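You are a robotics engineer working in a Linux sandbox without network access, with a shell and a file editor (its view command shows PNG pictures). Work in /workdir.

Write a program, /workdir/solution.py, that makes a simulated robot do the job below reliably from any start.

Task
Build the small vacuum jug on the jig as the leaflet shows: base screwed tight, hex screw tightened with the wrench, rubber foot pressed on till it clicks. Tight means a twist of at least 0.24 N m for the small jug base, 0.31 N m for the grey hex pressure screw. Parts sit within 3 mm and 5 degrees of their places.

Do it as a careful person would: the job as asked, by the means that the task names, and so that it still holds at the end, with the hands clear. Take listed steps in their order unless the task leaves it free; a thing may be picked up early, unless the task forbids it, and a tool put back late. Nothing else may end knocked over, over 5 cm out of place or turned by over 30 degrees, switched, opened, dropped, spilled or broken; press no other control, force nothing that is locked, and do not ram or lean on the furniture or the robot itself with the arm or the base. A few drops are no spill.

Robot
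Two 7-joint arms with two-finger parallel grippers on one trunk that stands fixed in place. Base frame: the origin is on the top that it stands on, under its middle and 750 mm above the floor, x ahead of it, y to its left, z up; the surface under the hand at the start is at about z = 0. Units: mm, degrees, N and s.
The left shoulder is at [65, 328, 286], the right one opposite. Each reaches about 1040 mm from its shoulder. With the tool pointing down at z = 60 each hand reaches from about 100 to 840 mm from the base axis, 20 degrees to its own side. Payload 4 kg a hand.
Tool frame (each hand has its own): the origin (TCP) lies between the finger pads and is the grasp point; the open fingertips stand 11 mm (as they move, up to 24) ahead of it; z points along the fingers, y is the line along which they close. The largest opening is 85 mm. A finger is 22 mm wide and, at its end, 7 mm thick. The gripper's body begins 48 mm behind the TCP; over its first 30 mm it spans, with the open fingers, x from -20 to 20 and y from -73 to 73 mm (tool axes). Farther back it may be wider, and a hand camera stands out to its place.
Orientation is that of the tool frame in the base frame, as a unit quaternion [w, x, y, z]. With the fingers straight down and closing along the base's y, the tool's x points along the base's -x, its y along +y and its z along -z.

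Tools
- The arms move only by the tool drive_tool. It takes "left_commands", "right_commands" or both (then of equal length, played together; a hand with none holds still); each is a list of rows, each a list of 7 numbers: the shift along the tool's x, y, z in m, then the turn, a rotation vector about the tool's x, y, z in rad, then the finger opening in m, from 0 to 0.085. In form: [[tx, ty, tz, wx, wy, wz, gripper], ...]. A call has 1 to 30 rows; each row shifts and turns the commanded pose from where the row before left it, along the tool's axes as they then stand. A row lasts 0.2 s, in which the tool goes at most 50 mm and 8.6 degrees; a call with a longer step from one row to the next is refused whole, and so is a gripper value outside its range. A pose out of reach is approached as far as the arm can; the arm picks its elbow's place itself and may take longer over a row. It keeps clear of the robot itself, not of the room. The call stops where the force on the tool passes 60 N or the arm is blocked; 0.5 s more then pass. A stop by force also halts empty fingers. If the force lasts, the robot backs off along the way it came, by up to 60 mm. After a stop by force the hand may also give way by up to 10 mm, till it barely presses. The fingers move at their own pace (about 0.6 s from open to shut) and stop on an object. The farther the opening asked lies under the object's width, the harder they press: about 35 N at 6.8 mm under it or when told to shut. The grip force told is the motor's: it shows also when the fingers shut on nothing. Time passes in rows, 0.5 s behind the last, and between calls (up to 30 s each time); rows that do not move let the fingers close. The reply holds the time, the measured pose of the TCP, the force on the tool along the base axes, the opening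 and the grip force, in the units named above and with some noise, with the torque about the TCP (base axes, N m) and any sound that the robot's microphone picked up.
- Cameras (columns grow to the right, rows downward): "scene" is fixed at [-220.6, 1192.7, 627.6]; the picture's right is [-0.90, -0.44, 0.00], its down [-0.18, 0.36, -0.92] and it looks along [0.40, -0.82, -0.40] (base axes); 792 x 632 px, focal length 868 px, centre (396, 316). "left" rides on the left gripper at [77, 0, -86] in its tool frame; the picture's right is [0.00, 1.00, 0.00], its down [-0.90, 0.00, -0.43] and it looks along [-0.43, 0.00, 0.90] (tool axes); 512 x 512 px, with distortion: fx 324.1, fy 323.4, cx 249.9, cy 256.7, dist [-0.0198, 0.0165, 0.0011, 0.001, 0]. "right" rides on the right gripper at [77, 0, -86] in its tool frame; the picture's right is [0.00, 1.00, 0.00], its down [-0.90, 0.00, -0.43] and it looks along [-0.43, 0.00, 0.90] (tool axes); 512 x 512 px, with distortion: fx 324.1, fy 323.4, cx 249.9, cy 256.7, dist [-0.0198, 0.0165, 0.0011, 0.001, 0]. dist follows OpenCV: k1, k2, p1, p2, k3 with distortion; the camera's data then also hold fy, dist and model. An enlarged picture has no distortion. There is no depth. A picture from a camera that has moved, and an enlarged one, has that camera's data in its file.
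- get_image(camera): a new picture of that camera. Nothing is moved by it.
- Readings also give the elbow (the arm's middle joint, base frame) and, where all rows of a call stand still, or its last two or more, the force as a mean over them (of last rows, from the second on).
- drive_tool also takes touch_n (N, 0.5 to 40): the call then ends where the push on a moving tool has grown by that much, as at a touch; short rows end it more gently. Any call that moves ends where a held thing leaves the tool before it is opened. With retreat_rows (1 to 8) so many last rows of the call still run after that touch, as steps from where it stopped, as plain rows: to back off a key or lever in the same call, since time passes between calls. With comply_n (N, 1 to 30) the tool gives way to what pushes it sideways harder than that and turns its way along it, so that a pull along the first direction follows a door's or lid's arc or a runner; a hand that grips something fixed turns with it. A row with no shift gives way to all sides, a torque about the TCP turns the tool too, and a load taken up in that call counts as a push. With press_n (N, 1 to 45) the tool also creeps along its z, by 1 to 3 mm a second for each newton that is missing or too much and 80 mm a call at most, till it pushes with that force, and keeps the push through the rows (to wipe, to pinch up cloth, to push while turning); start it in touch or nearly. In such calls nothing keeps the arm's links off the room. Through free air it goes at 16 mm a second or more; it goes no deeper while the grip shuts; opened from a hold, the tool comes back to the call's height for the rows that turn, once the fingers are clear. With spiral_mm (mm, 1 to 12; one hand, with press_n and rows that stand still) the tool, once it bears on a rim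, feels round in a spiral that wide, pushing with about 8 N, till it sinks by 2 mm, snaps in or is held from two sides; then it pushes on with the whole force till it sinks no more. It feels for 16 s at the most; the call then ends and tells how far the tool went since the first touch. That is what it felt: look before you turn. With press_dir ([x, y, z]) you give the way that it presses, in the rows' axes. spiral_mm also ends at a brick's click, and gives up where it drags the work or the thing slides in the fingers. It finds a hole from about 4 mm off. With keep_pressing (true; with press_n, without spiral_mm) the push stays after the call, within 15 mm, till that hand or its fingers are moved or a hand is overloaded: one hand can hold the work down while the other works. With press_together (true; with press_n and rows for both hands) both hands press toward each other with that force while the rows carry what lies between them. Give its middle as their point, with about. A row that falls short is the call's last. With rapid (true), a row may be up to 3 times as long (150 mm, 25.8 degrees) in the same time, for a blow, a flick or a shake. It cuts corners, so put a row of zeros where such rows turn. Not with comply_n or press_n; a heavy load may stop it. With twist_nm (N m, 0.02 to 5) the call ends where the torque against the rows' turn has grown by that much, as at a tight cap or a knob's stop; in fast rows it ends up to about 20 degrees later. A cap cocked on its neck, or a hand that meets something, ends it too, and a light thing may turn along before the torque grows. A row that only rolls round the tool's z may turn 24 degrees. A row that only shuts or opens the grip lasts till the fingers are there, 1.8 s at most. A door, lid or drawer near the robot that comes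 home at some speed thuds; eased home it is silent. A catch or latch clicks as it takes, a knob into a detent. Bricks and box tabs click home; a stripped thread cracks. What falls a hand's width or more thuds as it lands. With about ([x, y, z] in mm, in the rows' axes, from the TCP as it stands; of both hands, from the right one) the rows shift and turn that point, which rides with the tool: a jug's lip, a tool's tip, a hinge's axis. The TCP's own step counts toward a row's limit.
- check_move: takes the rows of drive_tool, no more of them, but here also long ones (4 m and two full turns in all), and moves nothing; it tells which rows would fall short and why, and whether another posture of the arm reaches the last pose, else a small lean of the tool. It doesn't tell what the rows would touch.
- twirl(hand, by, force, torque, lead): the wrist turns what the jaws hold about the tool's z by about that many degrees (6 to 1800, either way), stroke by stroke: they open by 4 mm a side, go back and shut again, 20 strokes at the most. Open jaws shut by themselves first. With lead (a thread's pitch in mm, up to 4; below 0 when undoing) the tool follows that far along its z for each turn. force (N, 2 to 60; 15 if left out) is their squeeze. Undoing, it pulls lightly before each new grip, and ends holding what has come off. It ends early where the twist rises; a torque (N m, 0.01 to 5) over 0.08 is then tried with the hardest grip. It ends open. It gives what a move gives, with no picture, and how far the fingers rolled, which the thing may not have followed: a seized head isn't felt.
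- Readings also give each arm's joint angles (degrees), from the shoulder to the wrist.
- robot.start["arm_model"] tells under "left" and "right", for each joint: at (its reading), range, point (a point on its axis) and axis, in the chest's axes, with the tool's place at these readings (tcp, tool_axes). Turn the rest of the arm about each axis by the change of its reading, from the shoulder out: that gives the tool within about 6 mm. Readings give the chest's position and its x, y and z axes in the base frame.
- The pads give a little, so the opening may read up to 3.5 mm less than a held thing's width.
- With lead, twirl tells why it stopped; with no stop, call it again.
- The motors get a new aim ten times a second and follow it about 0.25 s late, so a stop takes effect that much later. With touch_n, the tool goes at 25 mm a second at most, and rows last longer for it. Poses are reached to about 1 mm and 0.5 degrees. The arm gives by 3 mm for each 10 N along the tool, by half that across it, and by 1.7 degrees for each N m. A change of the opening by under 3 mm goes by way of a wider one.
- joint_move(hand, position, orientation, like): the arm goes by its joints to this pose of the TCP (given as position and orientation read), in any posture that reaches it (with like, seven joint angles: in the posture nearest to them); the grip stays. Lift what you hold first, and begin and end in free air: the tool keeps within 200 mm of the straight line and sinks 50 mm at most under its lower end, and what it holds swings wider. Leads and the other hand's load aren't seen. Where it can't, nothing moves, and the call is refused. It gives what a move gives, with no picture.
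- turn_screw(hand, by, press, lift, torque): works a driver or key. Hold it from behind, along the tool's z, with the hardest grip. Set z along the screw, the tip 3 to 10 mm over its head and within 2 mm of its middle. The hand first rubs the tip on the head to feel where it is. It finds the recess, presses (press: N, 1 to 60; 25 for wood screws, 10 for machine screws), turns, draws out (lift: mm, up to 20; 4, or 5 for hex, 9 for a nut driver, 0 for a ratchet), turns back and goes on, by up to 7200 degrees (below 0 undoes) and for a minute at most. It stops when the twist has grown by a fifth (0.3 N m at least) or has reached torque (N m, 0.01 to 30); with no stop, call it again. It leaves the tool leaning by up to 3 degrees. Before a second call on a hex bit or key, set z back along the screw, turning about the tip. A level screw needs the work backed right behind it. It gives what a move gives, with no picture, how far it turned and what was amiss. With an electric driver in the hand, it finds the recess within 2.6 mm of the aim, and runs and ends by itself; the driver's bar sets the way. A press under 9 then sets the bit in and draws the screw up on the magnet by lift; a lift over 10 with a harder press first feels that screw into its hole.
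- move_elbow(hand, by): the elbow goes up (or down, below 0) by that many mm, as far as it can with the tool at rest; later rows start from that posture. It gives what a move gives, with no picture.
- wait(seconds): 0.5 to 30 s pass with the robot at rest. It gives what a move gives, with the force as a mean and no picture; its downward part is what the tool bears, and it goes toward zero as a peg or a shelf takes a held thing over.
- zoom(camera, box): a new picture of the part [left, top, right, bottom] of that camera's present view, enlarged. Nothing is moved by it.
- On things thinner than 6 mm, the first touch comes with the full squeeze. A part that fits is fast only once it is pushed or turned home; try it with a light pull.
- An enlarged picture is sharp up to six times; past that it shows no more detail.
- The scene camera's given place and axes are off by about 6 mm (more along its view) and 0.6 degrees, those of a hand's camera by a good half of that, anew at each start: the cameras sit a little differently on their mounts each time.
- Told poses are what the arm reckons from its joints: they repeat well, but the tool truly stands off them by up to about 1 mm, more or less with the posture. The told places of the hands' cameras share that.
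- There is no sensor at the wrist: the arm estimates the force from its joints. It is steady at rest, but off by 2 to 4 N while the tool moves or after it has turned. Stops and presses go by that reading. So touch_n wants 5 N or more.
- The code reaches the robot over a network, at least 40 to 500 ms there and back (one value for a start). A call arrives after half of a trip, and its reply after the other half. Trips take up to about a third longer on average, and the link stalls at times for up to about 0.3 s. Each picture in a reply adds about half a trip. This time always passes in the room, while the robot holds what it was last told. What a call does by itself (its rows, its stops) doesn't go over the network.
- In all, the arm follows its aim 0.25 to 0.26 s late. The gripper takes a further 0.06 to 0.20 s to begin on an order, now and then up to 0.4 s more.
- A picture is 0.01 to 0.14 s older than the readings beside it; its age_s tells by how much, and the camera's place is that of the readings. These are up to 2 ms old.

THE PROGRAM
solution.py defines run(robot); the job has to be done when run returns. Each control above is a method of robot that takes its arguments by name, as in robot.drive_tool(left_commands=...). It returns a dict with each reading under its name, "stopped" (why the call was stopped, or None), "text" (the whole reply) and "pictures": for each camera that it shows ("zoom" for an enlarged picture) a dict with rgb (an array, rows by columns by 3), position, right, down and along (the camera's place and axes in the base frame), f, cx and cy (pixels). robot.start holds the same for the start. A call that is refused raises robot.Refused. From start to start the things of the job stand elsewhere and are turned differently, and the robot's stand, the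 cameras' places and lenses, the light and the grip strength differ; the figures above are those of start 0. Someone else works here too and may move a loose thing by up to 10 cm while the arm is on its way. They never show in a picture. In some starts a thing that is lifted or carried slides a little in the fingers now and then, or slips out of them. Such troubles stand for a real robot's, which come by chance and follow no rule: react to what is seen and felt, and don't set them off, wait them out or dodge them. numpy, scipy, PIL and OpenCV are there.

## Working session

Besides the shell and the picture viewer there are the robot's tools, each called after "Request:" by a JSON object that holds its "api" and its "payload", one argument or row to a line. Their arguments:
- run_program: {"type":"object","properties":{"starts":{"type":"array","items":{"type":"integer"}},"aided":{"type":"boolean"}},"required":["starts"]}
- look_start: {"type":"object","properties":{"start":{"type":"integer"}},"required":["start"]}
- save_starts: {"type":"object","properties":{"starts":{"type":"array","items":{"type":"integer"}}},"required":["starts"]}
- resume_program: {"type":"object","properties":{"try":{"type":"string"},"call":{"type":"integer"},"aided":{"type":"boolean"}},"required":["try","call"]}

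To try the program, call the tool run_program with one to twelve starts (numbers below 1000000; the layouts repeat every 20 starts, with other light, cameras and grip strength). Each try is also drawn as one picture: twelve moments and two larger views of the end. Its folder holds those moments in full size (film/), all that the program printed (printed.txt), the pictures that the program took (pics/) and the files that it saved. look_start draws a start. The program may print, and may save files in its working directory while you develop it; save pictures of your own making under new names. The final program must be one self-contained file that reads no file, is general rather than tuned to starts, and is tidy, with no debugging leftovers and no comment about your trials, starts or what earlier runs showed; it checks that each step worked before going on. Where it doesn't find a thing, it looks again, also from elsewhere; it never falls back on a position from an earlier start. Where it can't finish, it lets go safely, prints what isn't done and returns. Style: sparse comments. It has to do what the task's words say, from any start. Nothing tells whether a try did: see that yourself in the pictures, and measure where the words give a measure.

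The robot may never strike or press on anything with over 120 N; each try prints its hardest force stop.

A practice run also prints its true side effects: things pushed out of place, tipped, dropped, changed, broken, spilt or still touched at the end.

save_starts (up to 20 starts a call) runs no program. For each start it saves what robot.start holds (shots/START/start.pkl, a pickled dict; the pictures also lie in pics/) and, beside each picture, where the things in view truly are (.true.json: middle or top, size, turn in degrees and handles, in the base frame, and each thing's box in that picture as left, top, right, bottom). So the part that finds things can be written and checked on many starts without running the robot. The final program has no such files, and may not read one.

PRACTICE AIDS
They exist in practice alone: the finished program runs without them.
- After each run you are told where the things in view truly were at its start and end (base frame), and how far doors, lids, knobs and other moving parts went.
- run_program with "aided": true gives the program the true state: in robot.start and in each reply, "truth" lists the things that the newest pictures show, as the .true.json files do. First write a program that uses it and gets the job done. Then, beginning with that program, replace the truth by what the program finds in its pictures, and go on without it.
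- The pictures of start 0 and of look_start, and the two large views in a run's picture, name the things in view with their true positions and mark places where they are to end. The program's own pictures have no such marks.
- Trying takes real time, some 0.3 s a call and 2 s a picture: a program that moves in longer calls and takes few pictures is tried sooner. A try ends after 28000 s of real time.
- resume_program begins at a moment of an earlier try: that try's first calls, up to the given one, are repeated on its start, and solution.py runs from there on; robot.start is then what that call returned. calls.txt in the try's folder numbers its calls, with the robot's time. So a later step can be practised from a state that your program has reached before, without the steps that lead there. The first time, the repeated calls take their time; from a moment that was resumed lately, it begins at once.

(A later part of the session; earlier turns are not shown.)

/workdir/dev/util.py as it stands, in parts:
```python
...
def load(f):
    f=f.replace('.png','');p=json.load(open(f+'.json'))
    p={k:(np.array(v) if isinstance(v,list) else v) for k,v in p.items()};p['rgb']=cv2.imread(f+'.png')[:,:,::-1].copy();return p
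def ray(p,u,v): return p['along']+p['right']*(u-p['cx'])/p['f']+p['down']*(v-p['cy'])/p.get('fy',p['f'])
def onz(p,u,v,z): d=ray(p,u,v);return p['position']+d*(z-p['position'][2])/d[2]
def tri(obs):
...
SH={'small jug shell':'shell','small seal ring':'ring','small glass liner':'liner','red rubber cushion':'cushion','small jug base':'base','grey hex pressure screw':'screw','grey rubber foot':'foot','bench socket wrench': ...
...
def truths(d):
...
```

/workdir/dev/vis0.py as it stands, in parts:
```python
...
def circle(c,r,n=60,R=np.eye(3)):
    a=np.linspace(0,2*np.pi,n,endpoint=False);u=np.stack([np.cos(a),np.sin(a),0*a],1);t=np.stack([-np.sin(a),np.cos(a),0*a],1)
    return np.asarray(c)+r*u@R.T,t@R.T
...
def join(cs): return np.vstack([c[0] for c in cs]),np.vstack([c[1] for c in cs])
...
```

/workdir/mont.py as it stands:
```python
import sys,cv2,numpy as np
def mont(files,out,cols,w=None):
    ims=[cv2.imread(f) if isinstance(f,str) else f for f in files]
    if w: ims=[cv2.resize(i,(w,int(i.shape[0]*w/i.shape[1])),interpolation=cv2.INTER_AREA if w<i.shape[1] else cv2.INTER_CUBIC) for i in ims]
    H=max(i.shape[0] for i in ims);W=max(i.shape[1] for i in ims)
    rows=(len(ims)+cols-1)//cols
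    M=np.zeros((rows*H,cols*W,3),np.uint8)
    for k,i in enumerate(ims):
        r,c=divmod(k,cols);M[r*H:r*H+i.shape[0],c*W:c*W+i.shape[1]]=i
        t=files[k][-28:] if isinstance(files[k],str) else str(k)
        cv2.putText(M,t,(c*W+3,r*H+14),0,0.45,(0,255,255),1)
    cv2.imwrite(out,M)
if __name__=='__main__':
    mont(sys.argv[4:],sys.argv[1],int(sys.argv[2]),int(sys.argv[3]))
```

View /workdir/v/a.png

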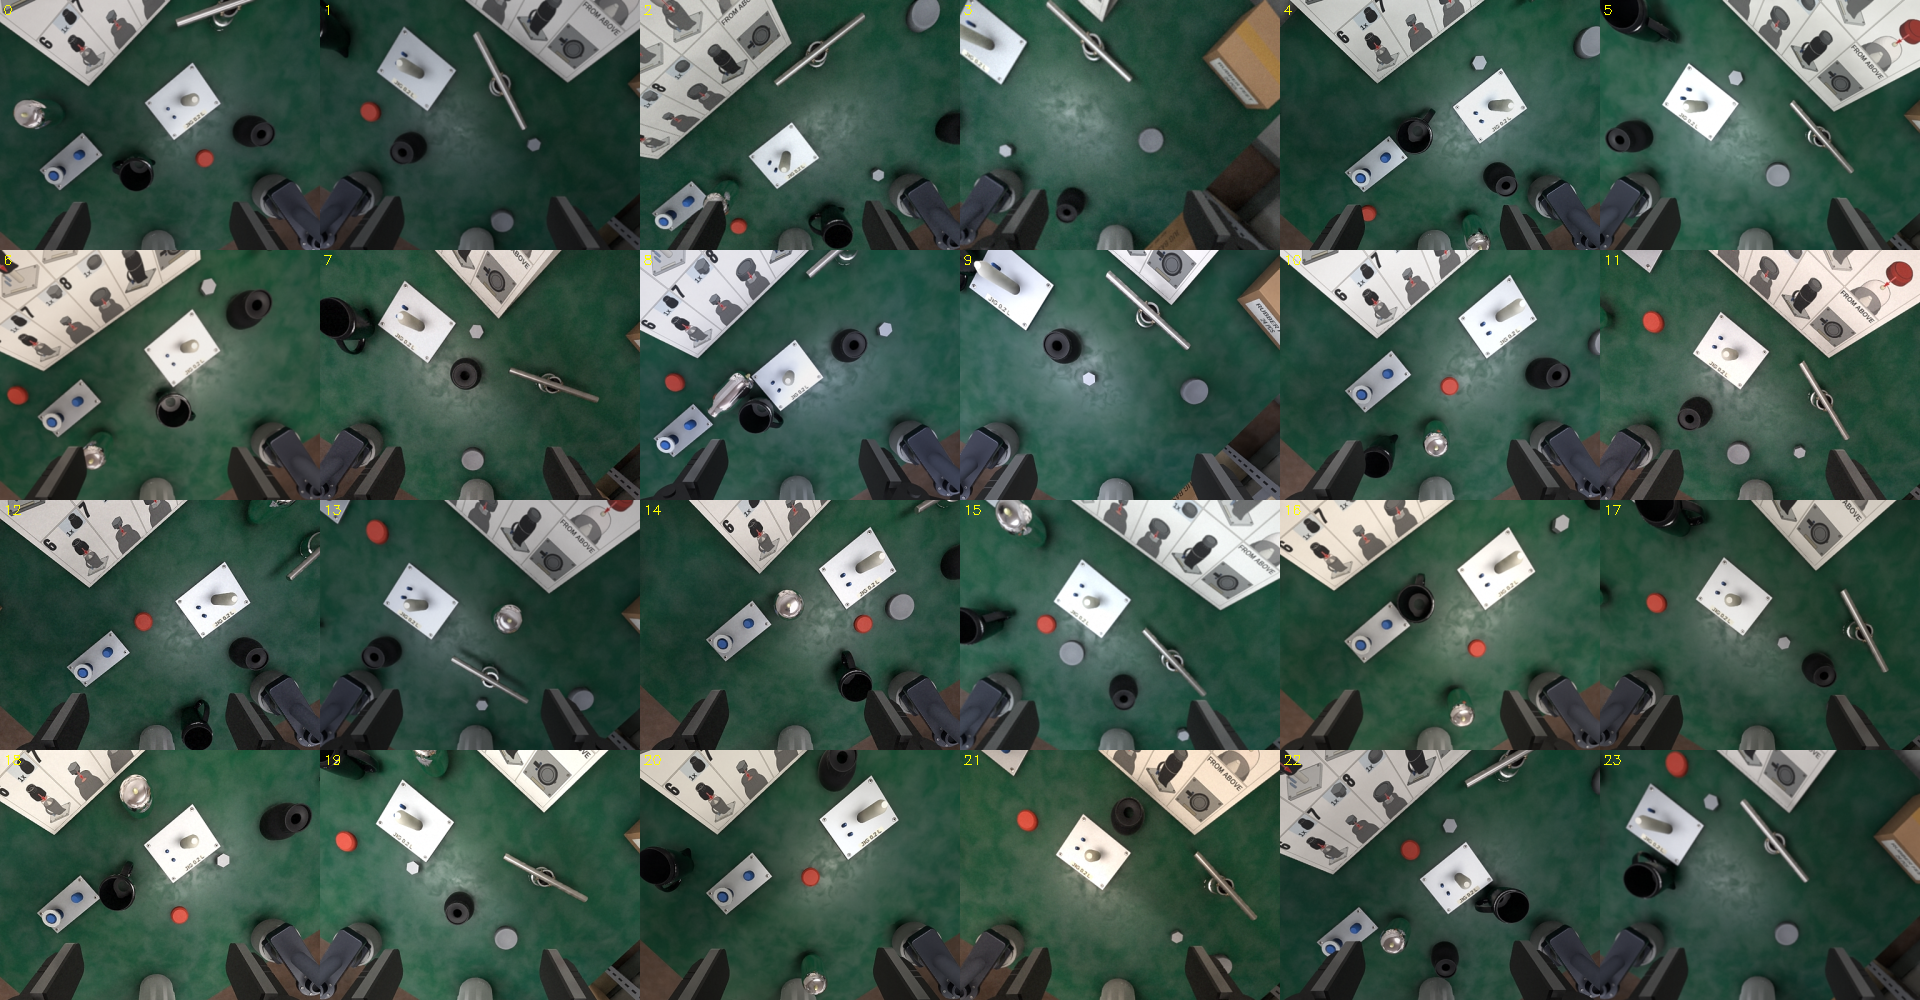

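```bash
mkdir -p /workdir/src && cd /workdir && cat > src/a_geo.py <<'E'
"""Builds the small vacuum jug on its jig. Lengths in mm, angles in degrees, poses as 4 x 4 matrices."""
from dataclasses import dataclass
from functools import cached_property
from itertools import product

import cv2
import numpy as np
from numpy.linalg import inv, norm
from scipy.ndimage import maximum_filter1d, uniform_filter1d
from scipy.optimize import least_squares
from scipy.spatial.transform import Rotation


# Geometry

def shift(x=0.0, y=0.0, z=0.0):
    pose = np.eye(4)
    pose[:3, 3] = x, y, z
    return pose


def turn(x=0.0, y=0.0, z=0.0):
    pose = np.eye(4)
    pose[:3, :3] = cv2.Rodrigues(np.radians([x, y, z]))[0]
    return pose


def origin(pose):
    return pose[:3, 3]


def heading(vector):
    return np.degrees(np.arctan2(vector[1], vector[0]))


def yaw_of(pose):
    return heading(pose[:, 1]) - 90


def wrap(angle, period=360):
    return (angle + period / 2) % period - period / 2


def placed(pose, points):
    return np.asarray(points, float) @ pose[:3, :3].T + origin(pose)


def nudged(pose, step):
    """Shifts a pose and turns it about its own origin, both in base axes."""
    return shift(*(origin(pose) + step[:3])) @ turn(*step[3:6]) @ shift(*-origin(pose)) @ pose


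def step_between(first, second):
    spin = Rotation.from_matrix(second[:3, :3] @ first[:3, :3].T).as_rotvec(degrees=True)
    return np.r_[origin(second) - origin(first), spin]


def ramp(value, zero, one):
    return np.clip((value - zero) / (one - zero), 0, 1)


def hoop(radius, z, count=48):
    angle = np.linspace(0, 2 * np.pi, count, endpoint=False)
    return np.c_[radius * np.cos(angle), radius * np.sin(angle), np.full(count, z)]


def disc(radius, z):
    return np.vstack([hoop(radius, z, 12), hoop(radius / 2, z, 6)])


def lathe(*profile, count=48):
    return np.vstack([hoop(radius, z, count) for radius, z in profile])


def lattice(*axes):
    return np.stack(np.meshgrid(*axes, indexing="ij"), -1).reshape(-1, len(axes)).astype(float)


E
cat > src/b_shapes.py <<'E'
# What things look like

@dataclass
class Shape:
    """A thing standing on its origin: convex solids, rims seen from above, and spots with their colours."""
    solids: list
    rims: list
    spots: list
    period: int = 0


HANDLE = np.array([[x, y, z] for x in (-7, 7) for y, z in
                   ((28, 3), (50, 5), (60, 12), (63.5, 25), (62, 45), (54, 65), (37, 85))])
BAR = placed(shift(z=65) @ turn(y=90), lathe((7, -100), (7, 100)))
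PINS = np.array([[-11.8, 42.3, 0], [11.8, 42.3, 0]])
PLATE_X, PLATE_Y = (-54.5, 54.5), (-59.4, 74.4)

SHAPES = {
    "jig": Shape(
        [lattice(PLATE_X, PLATE_Y, [9.5])],
        [hoop(5, 124)],
        [("pale", lattice((-46, -20, 20, 46), (-51, -15, 20, 66), [10])),
         ("-pale", np.vstack([lattice((-64, 64), (-45, 7, 60), [10]), lattice((-40, 0, 40), (-69, 84), [10])])),
         ("blue", PINS + [0, 0, 24])], 360),
    "shell": Shape(
        [lathe((28, 0), (36, 88), (36, 92), (32, 106)), HANDLE],
        [hoop(30.5, 106)],
        [("dark", np.vstack([hoop(27, 106, 12), disc(22, 30)])), ("black", disc(26, 106)),
         ("-dark", hoop(55, 70, 16)), ("dark", np.array([[0, 46, 70], [0, 56, 50], [0, 59, 30], [0, 52, 10]]))], 360),
    "ring": Shape(
        [lathe((21.5, 0), (21.5, 6))],
        [hoop(12.25, 6)],
        [("pale", hoop(17, 6, 12)), ("-pale", disc(6, 6))]),
    "liner": Shape(
        [lathe((28.5, 38), (28.5, 102), (26.5, 111), (21, 118), (13, 122))],
        [hoop(3.6, 127)],
        [("pale", disc(18, 119)), ("-plain", disc(12, 121)), ("-pale", hoop(40, 105, 16))]),
    "cushion": Shape(
        [lathe((21.5, 0), (21.5, 8), (17.5, 15))],
        [hoop(17.5, 15)],
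        [("red", disc(15, 14)), ("bench", hoop(32, 7, 16))]),
    "base": Shape(
        [lathe((36, 0), (36, 16), (34, 34), (30, 46), (26, 52)), lathe((25.5, 52), (25.5, 72), (24.5, 75))],
        [hoop(22.7, 75), hoop(9.5, 69)],
        [("charcoal", np.vstack([hoop(19, 75, 10), hoop(30, 15, 10)])), ("-dark", hoop(48, 30, 16))]),
    "screw": Shape(
        [lathe((15.6, 9), (15.6, 22), count=6)],
        [hoop(15.6, 22, 6)],
        [("pale", disc(9, 22)), ("bench", hoop(25, 15, 16))], 60),
    "wrench": Shape(
        [BAR, lathe((21.3, 0), (21.3, 28)), lathe((18.3, 28), (18.3, 61))],
        [],
        [("pale", lattice(np.linspace(-92, 92, 14), [0], [66])),
         ("-pale", np.vstack([lattice((-80, -45, 45, 80), (-18, 18), [65]), lattice((-112, 112), (-3, 3), [65])]))],
        180),
    "foot": Shape(
        [lathe((29, 0), (29, 19), (27.5, 22))],
        [hoop(27.5, 22)],
        [("pale", disc(23, 22)), ("plain", disc(14, 22)), ("bench", hoop(40, 11, 16))]),
}

LYING = shift(z=28.5) @ turn(y=90) @ shift(z=-66)
LYING_SPOTS = [
    ("pale", np.vstack([lattice([-24], (-10, 0, 10), (45, 65, 85, 105)), lattice([-14], [0], (8, 20))])),
    ("-plain", lattice([-24], (-10, 0, 10), (45, 75, 105))),
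    ("-pale", np.vstack([lattice([0], (-38, 38), (45, 75, 105)), lattice([0], (-27, 27), (5, 130)), [[0, 0, -12]]]))]


def stances(name):
    """The ways a thing may rest, each as its pose at the base origin, its spots and its period of turning."""
    shape = SHAPES[name]
    yield np.eye(4), shape.spots, shape.period
    if name == "ring":
        yield shift(z=34), shape.spots + [("blue", disc(6, 8))], 0
    if name == "liner":
        yield LYING, LYING_SPOTS, 360


E
cat > src/c_vision.py <<'E'
# Vision

SHOULDERS = {"left": np.array([60, 330, 285.8]), "right": np.array([60, -330, 285.8])}
BENCH_X, BENCH_Y = np.arange(-60, 680, 4), np.arange(-640, 720, 4)
BENCH = lattice(BENCH_X, BENCH_Y, [0])


def fingertip(opening):
    """How far the fingertips stand ahead of the TCP."""
    return float(np.interp(opening, [0, 27, 43, 58, 72, 85], [24, 23.3, 21.8, 19.3, 15.7, 11]))


def robot_solids(tool, opening):
    yield placed(tool, lattice((-22, 22), (-75, 75), [-50]))
    for side in (-1, 1):
        tip = lattice((-12, 12), side * (opening / 2 + np.array([-1, 9])), [fingertip(opening) + 1])
        root = lattice((-20, 20), side * np.array([opening / 2 - 10, 75]), [-40])
        yield placed(tool, np.vstack([tip, root]))
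    for shoulder in SHOULDERS.values():
        yield lathe((50, 0), (55, 330)) + shoulder * [1, 1, 0]
    yield np.vstack([lathe((52, 0), (52, 45)), lattice((-110, 45), (-32, 32), [110])])


class View:
    """A picture without distortion from a hand camera, whose told place is corrected by mount."""

    def __init__(self, picture, mount, tool, opening):
        self.rgb = picture["rgb"].astype(np.float32)
        self.focal = picture["f"]
        self.centre = np.array([picture["cx"], picture["cy"]]) - 0.5
        self.told = shift(*picture["position"])
        axes = np.c_[picture["right"], picture["down"], picture["along"]]
        self.told[:3, :3] = Rotation.from_matrix(axes).as_matrix()
        self.remount(mount)
        self.soft = cv2.GaussianBlur(16 * np.sqrt(self.rgb + 4), (0, 0), 1)
        self.clear = np.ones(self.rgb.shape[:2], np.float32)
        for solid in robot_solids(tool, opening):
            if placed(self.inward, solid)[:, 2].min() > 5:
                cv2.fillConvexPoly(self.clear, cv2.convexHull(self.project(solid).astype(np.int32)), 0)

    def remount(self, mount):
        self.inward = inv(self.told @ shift(*mount[:3]) @ turn(*mount[3:]))

    def project(self, points):
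        seen = placed(self.inward, points)
        return self.centre + self.focal * seen[..., :2] / np.maximum(seen[..., 2:], 5)

    @staticmethod
    def sample(image, pixels):
        """Reads an image at an array of rows of pixels; outside it reads 0."""
        chunks = np.array_split(np.clip(pixels, -9, 9999).astype(np.float32), len(pixels) // 30000 + 1)
        return np.concatenate([cv2.remap(image, chunk, None, cv2.INTER_LINEAR) for chunk in chunks])

    @cached_property
    def colours(self):
        smooth = cv2.GaussianBlur(self.rgb, (0, 0), 1)
        red, green, blue = cv2.split(np.log(smooth + 8))
        warm, cool = red - green, blue - green
        bench = ramp(warm, -0.1, -0.18) * ramp(cool, 0.08, 0)
        level = smooth[..., 1] / (np.median(smooth[bench > 0.9, 1]) if bench.mean() > 0.1 else 75)
        grey = ramp(abs(warm), 0.2, 0.11) * ramp(cool, 0.28, 0.16)
        black = ramp(level, 0.42, 0.25)
        rough = cv2.blur(abs(green - cv2.blur(green, (7, 7))), (7, 7))
        maps = {"bench": bench * (1 - black), "pale": grey * ramp(level, 0.85, 1.25), "black": black,
                "charcoal": grey * ramp(level, 1.2, 0.9) * ramp(level, 0.12, 0.25),
                "dark": np.maximum(black, grey * ramp(level, 1.2, 0.9)), "red": ramp(warm, 0.5, 0.68),
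                "blue": cv2.dilate(ramp(cool, 0.18, 0.3), np.ones((5, 5))), "plain": ramp(rough, 0.035, 0.015)}
        return {**maps, **{"-" + name: 1 - image for name, image in maps.items()}}

    def outline(self, shape, pose):
        """The shape's visible edges: points in its own frame, their pixels and their normals in the picture."""
        covered = np.zeros_like(self.clear)
        loops = []
        for solid in shape.solids:
            pixels = self.project(placed(pose, solid)).astype(np.float32)
            order = cv2.convexHull(pixels, returnPoints=False)[:, 0]
            cv2.fillConvexPoly(covered, pixels[order].round().astype(np.int32), 1)
            loops.append(solid[order])
        outer = self.clear * (1 - cv2.erode(covered, np.ones((5, 5))))
        found = []
        for loop, shown in [(loop, outer) for loop in loops] + [(rim, self.clear) for rim in shape.rims]:
            loop = np.vstack([loop, loop[:1]])
            sides = np.diff(self.project(placed(pose, loop)), axis=0)
            run = np.r_[0, np.cumsum(norm(sides, axis=1) + 1e-6)]
            stops = np.linspace(0, run[-1], int(np.clip(run[-1] / 5, 16, 200)) + 2)[1:-1]
            points = np.stack([np.interp(stops, run, column) for column in loop.T], 1)
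            along = sides[np.searchsorted(run, stops) - 1]
            normals = along[:, ::-1] * [1, -1] / (norm(along, axis=1, keepdims=True) + 1e-9)
            pixels = self.project(placed(pose, points))
            keep = self.sample(shown, pixels[None])[0] > 0.99
            found.append(np.c_[points, pixels, normals][keep & (abs(pixels - 255.5) < 250).all(1)])
        return np.split(np.vstack(found), [3, 5], axis=1)

    def contrast(self, pixels, normals, reach):
        """Edge strength from 0 to 1 along each normal, at half-pixel steps from -reach to reach."""
        spots = pixels[:, None] + np.arange(-reach - 0.5, reach + 0.6, 0.5)[:, None] * normals[:, None]
        shades = self.sample(self.soft, np.clip(spots, 0, len(self.soft) - 1))
        slope = np.square(shades[:, 2:] - shades[:, :-2]).sum(2) ** 0.75
        return slope / (slope + 12)


def colour_match(views, spots, pose, offsets):
    """How well the views show the spots' colours, for the pose shifted by each of the offsets."""
    total, count = np.zeros(len(offsets)), np.full(len(offsets), 0.4)
    for view in views:
        middle = placed(pose, spots[0][1]).mean(0) + offsets
        seen = np.flatnonzero(view.sample(view.clear, view.project(middle)[:, None]) > 0.5)
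        if not len(seen):
            continue
        score, weight = 1, 1
        for colour, points in spots:
            pixels = view.project(offsets[seen, None] + placed(pose, points))
            clear = view.sample(view.clear, pixels)
            share = (view.sample(view.colours[colour], pixels) * clear).sum(1) / (clear.sum(1) + 1e-3)
            score, weight = score * (0.05 + 0.95 * share), np.minimum(weight, clear.mean(1))
        total[seen] += score * weight ** 2
        count[seen] += weight ** 2
    return total / count


def edge_match(views, shape, pose, spread):
    """Lays the outline on the edges within the spread of a pose; returns that pose and its score."""
    free = np.flatnonzero(spread)
    probes = np.diag(np.array(spread, float))[free]
    slopes, outlines = [], []
    for view in views:
        points, pixels, normals = view.outline(shape, pose)
        if len(points) >= 12:
            moved = [view.project(placed(nudged(pose, probe / 50), points)) - pixels for probe in probes]
            slopes.append(50 * (np.array(moved) * normals).sum(2))
            outlines.append((view, pixels, normals))
    if not slopes:
        return pose, 0.0
    slopes = np.hstack(slopes)
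    reach = int(min(abs(slopes).sum(0).max(), 120)) + 8
    contrast = np.vstack([view.contrast(pixels, normals, reach) for view, pixels, normals in outlines])
    contrast -= uniform_filter1d(contrast, 33)
    rows = np.arange(len(contrast))
    grid = lattice(*[np.linspace(-1, 1, (41, 25, 13, 7, 5)[len(free) - 1])] * len(free))
    pitch = np.diff(np.unique(grid))[0]
    best = np.zeros(len(free))
    for scale in (1, 0.35, 0.12, 0.04):
        blurred = maximum_filter1d(contrast, 2 * int(scale * pitch * np.median(norm(slopes, axis=0)) * 0.7) + 1)
        trials = best + scale * grid
        index = np.clip(2 * (trials @ slopes + reach), 0, contrast.shape[1] - 1.001)
        low = index.astype(int)
        scores = (blurred[rows, low] * (low + 1 - index) + blurred[rows, low + 1] * (index - low)).mean(1)
        best = trials[scores.argmax()]
    return nudged(pose, best @ probes), float(scores.max())


def fit(views, shape, pose, spread):
    pose, _ = edge_match(views, shape, pose, spread)
    return edge_match(views, shape, pose, np.multiply(spread, 0.25))


def candidates(views, name, places):
    """Where among the places a thing may be, as (score, pose), best first."""
    found = []
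    for rest, spots, period in stances(name):
        colour, points = spots[0]
        core = placed(rest, points)[::3] * ([0.15, 0.15, 1] if period else 1)
        likely = places[colour_match(views, [(colour, core)], np.eye(4), places) > 0.25]
        if not len(likely):
            continue
        poses = [turn(z=yaw) @ rest for yaw in range(0, period if period > 60 else 1, 8)]
        scores = np.array([colour_match(views, spots, pose, likely) for pose in poses])
        for _ in range(4):
            which, where = np.unravel_index(scores.argmax(), scores.shape)
            if scores[which, where] < 0.1:
                break
            scores[:, norm(likely - likely[where], axis=1) < 20] = 0
            spread = [7, 7, 0, 0, 0, {0: 0, 60: 30}.get(period, 10)]
            pose, edges = fit(views, SHAPES[name], shift(*likely[where]) @ poses[which], spread)
            found.append((edges * colour_match(views, spots, pose, np.zeros((1, 3)))[0], pose))
    return sorted(found, key=lambda item: -item[0])


E
cat > dev/h.py <<'E'
import sys,glob,time,os;sys.path.insert(0,'/workdir/dev');sys.path.insert(0,'/workdir')
from util import load,truths,SH
from mont import mont
import json,pickle
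exec(''.join(open(f).read() for f in sorted(glob.glob('/workdir/src/*.py'))))
np.set_printoptions(suppress=True,precision=2,linewidth=170)
CAM=shift(77,0,-86);CAM[:3,:3]=np.array([[0,1,0],[-.9025,0,-.4307],[-.4307,0,.9025]]).T
def view(f,mount=np.zeros(6),opening=85):
    p=load(f);T=shift(*p['position']);T[:3,:3]=np.c_[p['right'],p['down'],p['along']]
    return View(p,mount,T@inv(CAM),opening)
def draw(v,name=None,pose=None,img=None,col=(0,255,255)):
    if img is None: img=(np.power(v.rgb[:,:,::-1]/255.,.6)*255*(0.75+0.25*v.clear[...,None])).astype(np.uint8).copy()
    if name:
        for u in v.outline(SHAPES[name] if isinstance(name,str) else name,pose)[1]: cv2.circle(img,tuple(int(round(k*16)) for k in u),8,col,-1,cv2.LINE_AA,4)
    return img
def tpose(n,t):
    if n=='liner' and t[3]: return shift(t[0],t[1])@turn(z=-86)@LYING
    return shift(t[0],t[1],34 if n=='ring' else 0)@turn(z=t[2]+(90 if n=='shell' else 0))
E
cat > dev/t_det.py <<'E'
exec(open('/workdir/dev/h.py').read())
for d in sorted(glob.glob(sys.argv[1])):
    T=truths(d);V=[view(f) for f in sorted(glob.glob(d+'/pics/*zoom.png'))[:8]];t0=time.time();o=d[5:]+' '
    for n in (sys.argv[2:] or SHAPES):
        C=candidates(V,n,BENCH);tp=tpose(n,T[n]);good=[c for c in C if norm(origin(c[1])-origin(tp))<12];bad=[c for c in C if norm(origin(c[1])-origin(tp))>=12]
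        o+=f"|{n[:3]} {good[0][0]*100 if good else 0:2.0f}/{bad[0][0]*100 if bad else 0:2.0f}"
        if good:
            o+=f" {norm(origin(good[0][1])-origin(tp)):.0f}"
            if SHAPES[n].period:o+=f" {wrap(yaw_of(good[0][1])-yaw_of(tp),SHAPES[n].period):2.0f}d"
    print(o,f'{time.time()-t0:.0f}s',flush=True)
E
python3 dev/t_det.py 'runs/017_*'
```

```text
017_start13 |jig 20/ 1 3 -0d|she 10/ 1 7  4d|rin  9/ 4 8|lin  6/ 3 6|cus 25/-0 4|bas 18/ 2 3|scr 41/10 1 -27d|wre 12/ 5 3 -1d|foo 37/ 5 0 19s
017_start17 |jig 24/ 4 4  1d|she 13/ 2 3 -0d|rin 21/ 6 4|lin 15/ 3 3|cus 36/ 0 4|bas 16/ 1 5|scr 36/10 4 27d|wre  9/ 5 5  0d|foo 27/ 5 1 21s
017_start19 |jig 22/ 2 7 -0d|she  6/ 1 7  1d|rin 11/ 2 7|lin 11/ 4 7|cus 28/ 3 8|bas 21/ 3 7|scr 21/ 9 6 -3d|wre 15/ 6 5 -0d|foo 28/ 4 1 19s
017_start2 |jig 24/ 2 4 -0d|she  9/ 1 4  1d|rin 20/ 8 2|lin 18/ 6 2|cus 31/ 0 2|bas 24/ 2 4|scr 41/ 8 4 -4d|wre 16/ 6 4 -0d|foo 25/ 5 4 19s
017_start20 |jig 20/ 2 3  1d|she  6/ 1 3 163d|rin 12/ 6 1|lin  0/ 8|cus 29/ 1 2|bas 15/ 2 3|scr 30/12 2  7d|wre 12/10 3  0d|foo 17/ 4 1 21s
017_start3 |jig  9/ 2 5 -0d|she 23/ 2 3  2d|rin 22/ 8 3|lin 21/ 3 3|cus 22/-0 3|bas 11/ 1 3|scr 26/ 8 5 -25d|wre 15/ 7 5 -0d|foo 15/ 5 7 18s
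017_start4 |jig 34/ 2 1  0d|she 13/ 2 3 -130d|rin 22/ 6 2|lin 10/ 4 2|cus 30/ 0 1|bas 17/ 2 1|scr 42/ 9 3 -2d|wre 12/ 8 2 -0d|foo 33/ 5 2 15s
017_start5 |jig 31/ 4 1 -0d|she 12/ 1 2  0d|rin 17/ 6 1|lin  9/ 5 2|cus 30/ 0 2|bas 18/ 2 1|scr 25/ 9 2 -6d|wre 11/ 5 1  0d|foo 30/ 6 3 15s
017_start6 |jig 29/ 2 3 -0d|she  7/ 1 5 -1d|rin 11/10 4|lin 15/ 4 5|cus 32/-0 4|bas 27/ 3 4|scr 35/10 3 -15d|wre 21/ 7 5  0d|foo 28/ 5 3 14s
017_start7 |jig 10/ 1 3 -0d|she 14/ 1 1 -0d|rin 19/13 2|lin 10/ 3 4|cus 21/ 0 4|bas 12/ 2 5|scr 16/10 5 -8d|wre 12/ 4 5  0d|foo 28/ 4 7 13s
017_start8 |jig 13/ 2 7  0d|she 12/ 1 4  1d|rin  8/ 6 5|lin  8/ 3 8|cus 24/ 0 5|bas 11/ 2 7|scr 28/ 9 5  9d|wre 17/ 8 5  0d|foo 24/ 5 4 16s
017_start9 |jig 37/ 4 2  0d|she 12/ 1 3  1d|rin 19/ 7 2|lin 24/ 4 1|cus 33/ 0 1|bas 23/ 3 1|scr 47/ 9 2  1d|wre 15/ 5 4 -1d|foo 40/ 6 3 16s
```

```bash
cd /workdir && cat > dev/t_mounts.py <<'E'
exec(open('/workdir/dev/h.py').read())
for d in sorted(glob.glob('runs/017_*')):
    T=truths(d);V=[view(f) for f in sorted(glob.glob(d+'/pics/*zoom.png'))[:8]];M=[]
    for W in (V[:4],V[4:]):
        O=[]
        for v in W:
            for n,z in (('cushion',12),('foot',18),('screw',20),('base',50),('jig',10),('wrench',65),('shell',100)):
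                tp=tpose(n,T[n]);u=v.project(placed(tp,[0,0,z]))
                if not(30<u[0]<480 and 30<u[1]<300):continue
                p,s=fit([v],SHAPES[n],tp,[10,10,0,0,0,0])
                if s>.2:O.append((v,placed(tp,[0,0,z]),v.project(placed(p,[0,0,z]))))
        def res(m):
            for v in W:v.remount(m)
            return np.r_[np.ravel([v.project(P)-u for v,P,u in O]),m*[.1,.1,.1,1,1,1]]
        r=least_squares(res,np.zeros(6),loss='soft_l1',f_scale=.5);M.append(r.x);print(d[5:],len(O),r.x,np.median(abs(r.fun)).round(2))
    json.dump([list(m) for m in M],open(d+'/mounts.json','w'))
E
python3 dev/t_mounts.py; cat >> dev/h.py <<'E'
def survey(d):
    M=np.array(json.load(open(d+'/mounts.json')))
    return [view(f,M[i//4]) for i,f in enumerate(sorted(glob.glob(d+'/pics/*zoom.png'))[:8])]
E
cat > dev/t_det.py <<'E'
exec(open('/workdir/dev/h.py').read())
for d in sorted(glob.glob(sys.argv[1])):
    T=truths(d);V=survey(d);t0=time.time();o=d[14:]+' '
    for n in (sys.argv[2:] or SHAPES):
        C=candidates(V,n,BENCH);tp=tpose(n,T[n]);good=[c for c in C if norm(origin(c[1])-origin(tp))<12];bad=[c for c in C if norm(origin(c[1])-origin(tp))>=12]
        o+=f"|{n[:3]} {good[0][0]*100 if good else 0:2.0f}/{bad[0][0]*100 if bad else 0:2.0f}"
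        if bad and bad[0][0]>.035:
            k=min(T,key=lambda k:norm(T[k][:2]-origin(bad[0][1])[:2])-(120 if k=='leaflet' else 0));o+=k[:2]
        if good:
            o+=f" {norm(origin(good[0][1])-origin(tp)):.0f}"
            if SHAPES[n].period:o+=f" {wrap(yaw_of(good[0][1])-yaw_of(tp),SHAPES[n].period):.0f}d"
    print(o,f'{time.time()-t0:.0f}s',flush=True)
E
python3 dev/t_det.py 'runs/017_*'
```

```text
017_start13 8 [-3.21 -2.07 -1.54  0.42 -0.12  0.28] 0.29
017_start13 12 [ 0.38  1.67  5.52  0.26 -0.02 -0.17] 0.26
017_start17 8 [ 3.56 -3.26 -0.68  0.12 -0.11  0.05] 0.19
017_start17 10 [ 0.53  1.32 -2.65 -0.01  0.01 -0.61] 0.38
017_start19 12 [ 2.29 -5.77 -5.43  0.21  0.09 -0.18] 0.39
017_start19 12 [ 2.18 -4.21  6.59 -0.38 -0.05 -0.08] 0.25
017_start2 11 [ 1.08 -1.47  2.41 -0.09 -0.28 -0.17] 0.24
017_start2 11 [-1.4  -3.87 -0.95  0.15 -0.02 -0.1 ] 0.17
017_start20 13 [ 1.44  3.18 -8.15  0.03 -0.03 -0.06] 0.27
017_start20 14 [ 1.36 -1.06 14.19  0.11  0.27  0.05] 0.29
017_start3 7 [-2.58  3.31  2.68 -0.06  0.45  0.19] 0.2
017_start3 10 [ 2.22 -4.54  2.82 -0.07  0.15 -0.06] 0.27
017_start4 8 [-2.57  3.76 -1.58  0.23  0.19  0.02] 0.25
017_start4 8 [ 2.18  0.14 -1.64 -0.15  0.08  0.08] 0.16
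017_start5 9 [-1.51  0.66 -3.82 -0.11  0.41 -0.11] 0.15
017_start5 12 [ 2.55 -4.2  10.52 -0.29 -0.42  0.12] 0.38
017_start6 8 [ 4.14  1.72 -1.32  0.03  0.11 -0.25] 0.17
017_start6 16 [-1.56 -0.34  4.19 -0.13 -0.07 -0.51] 0.3
017_start7 12 [-0.18 -0.23  2.53 -0.46 -0.23 -0.1 ] 0.43
017_start7 15 [ 6.48 -4.23  0.19 -0.11 -0.1   0.07] 0.27
017_start8 8 [-2.49 -0.84  5.92  0.1  -0.09  0.62] 0.18
017_start8 16 [-0.98 -1.05 -5.06  0.43 -0.01  0.55] 0.45
017_start9 12 [-1.03  4.56  4.1   0.41  0.19  0.09] 0.33
017_start9 11 [ 1.17 -3.9  -2.54 -0.23 -0.36 -0.08] 0.32
13 |jig 41/ 1 0 0d|she 17/ 1 0 0d|rin 20/ 7ri 1|lin 11/ 4sc 1|cus 37/-0 0|bas 24/ 2 1|scr 45/10le 0 30d|wre 22/ 8wr 1 -1d|foo 40/ 8ji 2 19s
17 |jig 34/ 4ri 1 -0d|she 17/ 2 2 1d|rin 22/ 8ri 1|lin 16/ 3 1|cus 36/-0 1|bas 21/ 2 2|scr 43/ 8wr 0 25d|wre 19/ 8wr 1 -0d|foo 36/ 5ji 1 22s
19 |jig 44/ 6ji 0 0d|she 16/ 1 1 -1d|rin 21/ 7ri 0|lin 18/ 4le 0|cus 36/ 0 1|bas 25/ 3 1|scr 51/10wr 1 4d|wre 18/ 4wr 2 0d|foo 42/ 7ji 0 18s
2 |jig 29/ 3 0 0d|she 13/ 1 1 1d|rin 21/ 6ri 1|lin 18/ 4le 1|cus 32/ 0 1|bas 27/ 2 1|scr 50/ 9le 0 -1d|wre 18/ 5wr 1 -1d|foo 41/ 5ji 0 17s
20 |jig 35/ 3 0 1d|she 10/ 1 1 164d|rin 22/ 7ri 2|lin  9/ 7ji 4|cus 33/ 0 2|bas 27/ 2 2|scr 46/10li 0 17d|wre 20/11fo 1 -0d|foo 44/ 6ji 1 15s
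3 |jig 41/ 2 1 0d|she 22/ 2 0 1d|rin 22/ 8ri 1|lin 23/ 5wr 1|cus 37/-0 0|bas 26/ 2 1|scr 43/ 8le 2 -10d|wre 19/ 7wr 1 -0d|foo 40/ 5ji 1 16s
4 |jig 42/ 6ji 1 0d|she 19/ 1 1 -0d|rin 22/ 6ri 1|lin 18/ 4wr 0|cus 36/ 0 1|bas 21/ 2 1|scr 47/ 9le 2 7d|wre 16/ 6wr 2 -0d|foo 37/ 6ji 0 14s
5 |jig 41/ 2 0 0d|she 15/ 2 1 -1d|rin 23/ 8ri 1|lin 17/ 3 0|cus 39/ 0 0|bas 24/ 2 1|scr 43/ 7ji 1 -26d|wre 16/ 7wr 1 0d|foo 43/ 6ji 1 18s
6 |jig 37/ 3 0 0d|she 18/ 1 0 -1d|rin 20/10le 1|lin 19/ 5le 0|cus 35/ 0 0|bas 26/ 3 1|scr 45/11le 0 -14d|wre 22/ 7wr 1 0d|foo 28/ 5ji 1 18s
7 |jig 35/ 1 0 0d|she 15/ 1 2 -0d|rin 21/12le 2|lin 14/ 3 0|cus 38/-0 1|bas 30/ 3 1|scr 43/10le 0 -21d|wre 25/ 9wr 1 -0d|foo 41/ 6ji 2 16s
8 |jig 37/ 3 0 0d|she 26/ 1 1 -1d|rin 23/ 8ri 1|lin 17/ 4wr 0|cus 36/-0 0|bas 26/ 3 0|scr 30/10le 1 27d|wre 23/ 7wr 1 0d|foo 25/ 6ji 1 21s
9 |jig 40/ 2 0 0d|she 13/ 1 1 1d|rin 19/ 7ri 1|lin 24/ 3 1|cus 35/-0 1|bas 22/ 3 1|scr 49/ 9wr 1 6d|wre 22/10wr 1 -0d|foo 39/ 6ji 0 17s
```

```bash
cd /workdir && cat runs/*/printed.txt | grep -o "\['.*" | sed 's/[-0-9.]\+/N/g' | sort | uniq -c | sort -rn | cut -c1-420 | head -30; head -5 runs/010_start1/calls.txt | cut -c1-200; tail -25 runs/008_start1/printed.txt | cut -c1-260
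```

```text
      7 ['left_mean force: [N, N, N]', 'right_mean force: [N, N, N]']
      4 ['stopped in row N (right hand): the force on the tool changed by as much as was asked']
      3 ['right hand out of reach, approached as far as the arm can: row N (row N: joint N at its end (N is at the shoulder); short by N mm and N degrees)']
      3 ['fingers rolled: N', 'strokes: N', 'stopped: the twist at the wrist rose to the torque asked for']
      2 ['left hand out of reach, approached as far as the arm can: row N (row N: joint N at its end (N is at the shoulder); short by N mm and N degrees)']
      1 ['stopped', 'text', 'time', 'left_position', 'left_orientation', 'left_wrist_force', 'left_mean force', 'left_moment', 'left_opening', 'left_grip_force', 'left_joint angles', 'left_elbow', 'right_position', 'right_orientation', 'right_wrist_force', 'right_mean force', 'right_moment', 'right_opening', 'right_grip_force', 'right_joint angles', 'right_elbow', "right joints allow a turn about the tool's z of", 'c
      1 ['stopped in row N (right hand): the torque grew by the amount asked']
      1 ['left hand out of reach, approached as far as the arm can: row N (row N: joint N, N, N, N at its end (N is at the shoulder); short by N mm and N degrees)']
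      1 ['left hand out of reach, approached as far as the arm can: row N (row N: joint N, N, N at its end (N is at the shoulder); short by N mm and N degrees)']
      1 ['left hand out of reach, approached as far as the arm can: row N (row N: joint N, N at its end (N is at the shoulder); short by N mm and N degrees)']
      1 ['heard: snap']
      1 ['fingers rolled: N', 'strokes: N']
1 8.4 s joint_move
2 16.3 s joint_move
3 18.9 s drive_tool
4 18.9 s get_image
5 24.0 s drive_tool
fwd r t 144 p [324.2 -59.6 184.5] yaw 105.5 F [-1.4 -3.3  6.2] M [-0.07  0.1   0.04] op 51.3 gf 28.6 
   TRUE [('base', [324.0, -60.0, 148.0], -174.0, 0, [110.0, 185.0]), ('shell', [324.0, -48.0, 63.0], -92.0, 0, [10.0, 116.0])]
op r t 146 p [324.1 -59.6 184.4] yaw 105.4 F [-0.5 -0.8  2.2] M [ 0.02 -0.03  0.06] op 62.5 gf 0.1 
cl r t 151 p [324.6 -58.8 183.9] yaw -14.4 F [-4.5 -2.3  1.2] M [ 0.23 -0.78 -0.07] op 51.9 gf 30.5 
fwd r t 154 p [324.5 -59.1 183.2] yaw -94.4 F [-1.7 -1.2  3.9] M [-0.08 -0.44  0.08] op 51.9 gf 30.4 
   TRUE [('base', [324.0, -59.0, 147.0], 106.0, 0, [109.0, 185.0]), ('shell', [325.0, -48.0, 63.0], -92.0, 0, [10.0, 117.0])]
fwd r t 156 p [324.4 -59.6 182.3] yaw -174.6 F [ 0.4 -1.   3.5] M [-0.04 -0.28 -0.01] op 51.9 gf 30.7 
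   TRUE [('base', [324.0, -60.0, 146.0], 25.0, 0, [109.0, 184.0]), ('shell', [325.0, -48.0, 63.0], -92.0, 0, [10.0, 116.0])]
fwd r t 160 p [324.2 -58.6 181.6] yaw 105.4 F [-1.3 -1.7  3.8] M [-0.05 -0.17  0.26] op 51.9 gf 30.6 
   TRUE [('base', [324.0, -59.0, 146.0], -55.0, 0, [108.0, 183.0]), ('shell', [324.0, -48.0, 63.0], -92.0, 0, [10.0, 116.0])]
op r t 161 p [325.  -59.6 180.6] yaw 105.7 F [-1.2 -0.9  0.1] M [ 0.04 -0.34  0.06] op 62.5 gf 0.0 
cl r t 166 p [324.5 -58.9 181.7] yaw -14.6 F [-4.9 -1.9  2.6] M [-0.11 -0.66 -0.11] op 52.4 gf 32.1 
fwd r t 168 p [324.7 -58.4 181.2] yaw -94.5 F [-1.7 -1.1  3.4] M [ 0.07 -0.35  0.15] op 52.4 gf 32.1 
   TRUE [('base', [324.0, -59.0, 145.0], -135.0, 1, [107.0, 183.0]), ('shell', [325.0, -48.0, 63.0], -92.0, 1, [10.0, 117.0])]
fwd r t 171 p [324.5 -59.3 180.5] yaw -174.3 F [ 0.1 -2.4  3.8] M [0.1  0.01 0.04] op 52.4 gf 31.3 
   TRUE [('base', [324.0, -60.0, 144.0], 146.0, 0, [107.0, 182.0]), ('shell', [325.0, -48.0, 63.0], -93.0, 0, [10.0, 116.0])]
fwd r t 174 p [324.5 -59.5 179.8] yaw 106.3 F [-1.3 -0.9  5.1] M [ 0.06 -0.08  0.29] op 51.9 gf 31.7 
   TRUE [('base', [324.0, -60.0, 144.0], 66.0, 0, [106.0, 181.0]), ('shell', [325.0, -48.0, 63.0], -93.0, 0, [10.0, 116.0])]
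op r t 175 p [324.8 -58.6 178.5] yaw 105.8 F [-0.3 -0.3  1.3] M [ 0.03 -0.24 -0.07] op 62.0 gf 0.2 
cl r t 180 p [324.5 -58.8 179.2] yaw -13.9 F [-4.7 -2.   2.6] M [-0.01 -0.84 -0.02] op 51.9 gf 31.8 
fwd r t 182 p [324.8 -59.2 180.2] yaw -24.1 F [-3.5 -2.3  1.5] M [ 0.1  -1.03 -0.19] op 51.9 gf 31.8 ['stopped in row 3 (right hand): the torque grew by the amount asked']
   TRUE [('base', [325.0, -60.0, 144.0], 62.0, 0, [106.0, 182.0]), ('shell', [325.0, -48.0, 63.0], -89.0, 0, [10.0, 117.0])]
 r t 183 p [324.5 -58.9 180.3] yaw -24.0 F [-3.1 -2.8  1.2] M [ 0.23 -1.05 -0.21] op 51.9 gf 31.6 

op r t 184 p [324.  -58.8 179.3] yaw -24.0 F [-4.1 -1.2  0.2] M [ 0.05 -0.62 -0.13] op 62.0 gf 0.0 
```

```bash
cd /workdir && head -22 runs/009_start1/printed.txt | cut -c1-200; echo; sed -n '/^def run/,$p' runs/014_start1/solution.py | cut -c1-220; grep -v TRUE runs/014_start1/printed.txt | tail -22 | cut -c1-170; head -8 runs/007_start1/calls.txt; grep -c get_image runs/007_start1/calls.txt; ls runs/007_start1/pics | head -12
```

```text
open yaw -84.1 [-0.09, -0.17, -0.16, -0.04] -0.12 62.0 -89.0 151.0 0.1
: [324.2, -58.7, 179.3]
right_orientation: [-0.004, 0.67, 0.743, -0.001]
right_wrist_force: [-2.2, 0.1, 1.1]
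right_mean force: [-2.18, 0.27, 1.09]
right_moment: [-0.02, -0.4, -0.04]
right_opening: 62.0
right_grip_force: 0.1
right_joint angles: [2.6, 32.1, -62.0, 108.7, 32.4, 59.3, 17.4]
right_elbow: [279.2, -329.1, 644.7]
chest position: [0.1, 0.2, 285.9]
chest axes: [[1.0, 0.0, 0.0], [0.0, 1.0, 0.0], [0.0, 0.0, 1.0]]
shut yaw -84.3 [-0.07, -0.08, -0.1, -0.06] -0.08 61.0 -89.0 150.0 31.5
 yaw -87.6 [0.02, 0.07, 0.09, 0.1] 0.07 58.0 -92.0 150.0 30.9
 yaw -90.2 [0.74, 0.75, 0.8, 0.79] 0.77 57.0 -93.0 150.0 31.5
 yaw -94.5 [0.93, 0.9, 0.89, 0.92] 0.91 57.0 -93.0 150.0 31.2
 yaw -98.4 [0.74, 0.77, 0.76, 0.73] 0.75 57.0 -93.0 150.0 32.0
 yaw -102.5 [0.55, 0.57, 0.6, 0.6] 0.58 57.0 -93.0 150.0 31.9
 yaw -106.8 [0.41, 0.41, 0.42, 0.43] 0.42 57.0 -93.0 150.0 31.8
 yaw -110.8 [0.77, 0.81, 0.79, 0.75] 0.78 57.0 -93.0 150.0 30.3
 yaw -113.8 [0.96, 0.97, 0.94, 0.95] 0.96 57.0 -93.0 150.0 30.3
 yaw -118.6 [0.82, 0.77, 0.74, 0.77] 0.78 57.0 -93.0 150.0 32.0

def run(robot):
    robot.start=robot.wait(seconds=0.5)
    L=Arm(robot,'left');R=Arm(robot,'right');R.grip=0
    J=np.array([324.0,-60.1,0.])
    yw=lambda:np.degrees(np.arctan2(-R.R[1,0],-R.R[0,0]))
    g=lambda n:(lambda t:(t['centre'],t['yaw'],t['tilt']))(truth(R.last)[NAMES[n]])
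    def st(t): print(t,R.p,round(yw(),1),R.F,R.M[2],R.open,'S' if R.last['stopped'] else '',g('wrench'),round(R.p[2]-g('wrench')[0][2]+36),g('screw')[1]-g('base')[1],R.last.get('sound',''))
    def regrip(): R.still(1,60);R.go(J+[0,0,275]);roll(R,-180,24);R.go(J+[0,0,228]);R.still(1,0);st('regrip')
    regrip();roll(R,170,8,press_n=3,twist_nm=0.6);st('fwd');regrip()
    for i in range(45):
        roll(R,3,1);R.still(1);print(round(yw()),R.M[2],R.open,int(g('wrench')[1]),int(wrap(g('screw')[1]-g('base')[1])),int(g('base')[1]-g('shell')[1]),[l for l in R.last['text'].split('\n') if 'sound' in l or 'heard' i
        if R.M[2]>4:break
    R.say()
regrip [323.4 -59.7 228.3] -123.9 [4.4 0.8 0.3] 0.04 36.1  ([324.0, -60.0, 211.0], -123.0, 0) 53 -60.0 
fwd [323.6 -59.5 228.6] 66.5 [1.8 0.1 3. ] 0.15 36.1  ([324.0, -60.0, 211.0], 67.0, 0) 54 -228.0 
regrip [323.6 -60.4 228.7] -114.0 [4.3 0.9 0. ] 0.13 36.3  ([324.0, -60.0, 211.0], 68.0, 0) 54 -229.0 
-116 0.09 36.3 65 130 150  | -119 0.27 36.3 62 127 150  | -122 0.29 36.3 60 124 150  | -125 0.26 36.3 57 121 150  | -128 0.36 36.3 54 119 150  | -131 0.31 36.3 51 116 150
1 8.4 s joint_move
2 16.3 s joint_move
3 18.9 s drive_tool
4 18.9 s get_image
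5 24.0 s drive_tool
6 25.1 s drive_tool
7 25.2 s get_image
8 26.6 s drive_tool
10
000_left.json
000_left.png
000_right.json
000_right.png
000_scene.json
000_scene.png
006_scene.json
006_scene.png
010_scene.json
010_scene.png
017_zoom.json
017_zoom.png
```

```bash
cd /workdir && python3 - <<'E'
exec(open('dev/h.py').read())
from util import ray
p=load('start0/pics/000_scene.png')
for u,v in [(612,310),(640,312),(730,0),(760,0),(568,318),(695,330),(578,380),(645,380)]:
    d=ray(p,u,v);print((u,v),p['position']-d*p['position'][1]/d[1])
for u,v in [(292,125),(272,140),(290,75),(262,92),(262,65),(187,60),(247,60),(190,110)]:
    d=ray(p,u,v);print('hand',(u,v),(p['position']+d*(359-p['position'][1])/d[1]-[408,359,326])*[-1,1,-1])
V=survey('runs/017_start20');T=truths('runs/017_start20')
C=candidates(V,'liner',BENCH);print(C[0],yaw_of(C[0][1]));ims=[]
for v in V[:4]:
    im=draw(v,'liner',C[0][1]);draw(v,'shell',tpose('shell',T['shell']),im,(255,0,255))
    u=np.clip(v.project([340,260,50]).astype(int),90,422);ims.append(im[u[1]-90:u[1]+90,u[0]-90:u[0]+90])
mont(ims+[draw(V[0]),draw(V[5])],'v/a.png',3,480)
E
```

```text
(612, 310) [  5.94   0.   120.69]
(640, 312) [-34.25   0.   125.13]
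(730, 0) [-95.13   0.   552.88]
(760, 0) [-129.35    0.    553.87]
(568, 318) [69.99  0.   95.4 ]
(695, 330) [-112.87    0.    112.23]
(578, 380) [45.99  0.   -4.88]
(645, 380) [-53.59   0.    18.27]
hand (292, 125) [  92.84    0.   -103.47]
hand (272, 140) [ 64.68   0.   -83.79]
hand (290, 75) [  93.37    0.   -158.48]
hand (262, 92) [  54.91    0.   -137.31]
hand (262, 65) [  57.12    0.   -167.04]
hand (187, 60) [ -47.17    0.   -166.55]
hand (247, 60) [  37.33    0.   -171.32]
hand (190, 110) [ -49.7     0.   -108.75]
(np.float64(0.09291527289288705), array([[  0.  ,   0.99,   0.11, 370.02],
       [ -0.  ,   0.11,  -0.99, 338.27],
       [ -1.  ,   0.  ,   0.  ,  28.5 ],
       [  0.  ,   0.  ,   0.  ,   1.  ]])) -83.92916666666665
```

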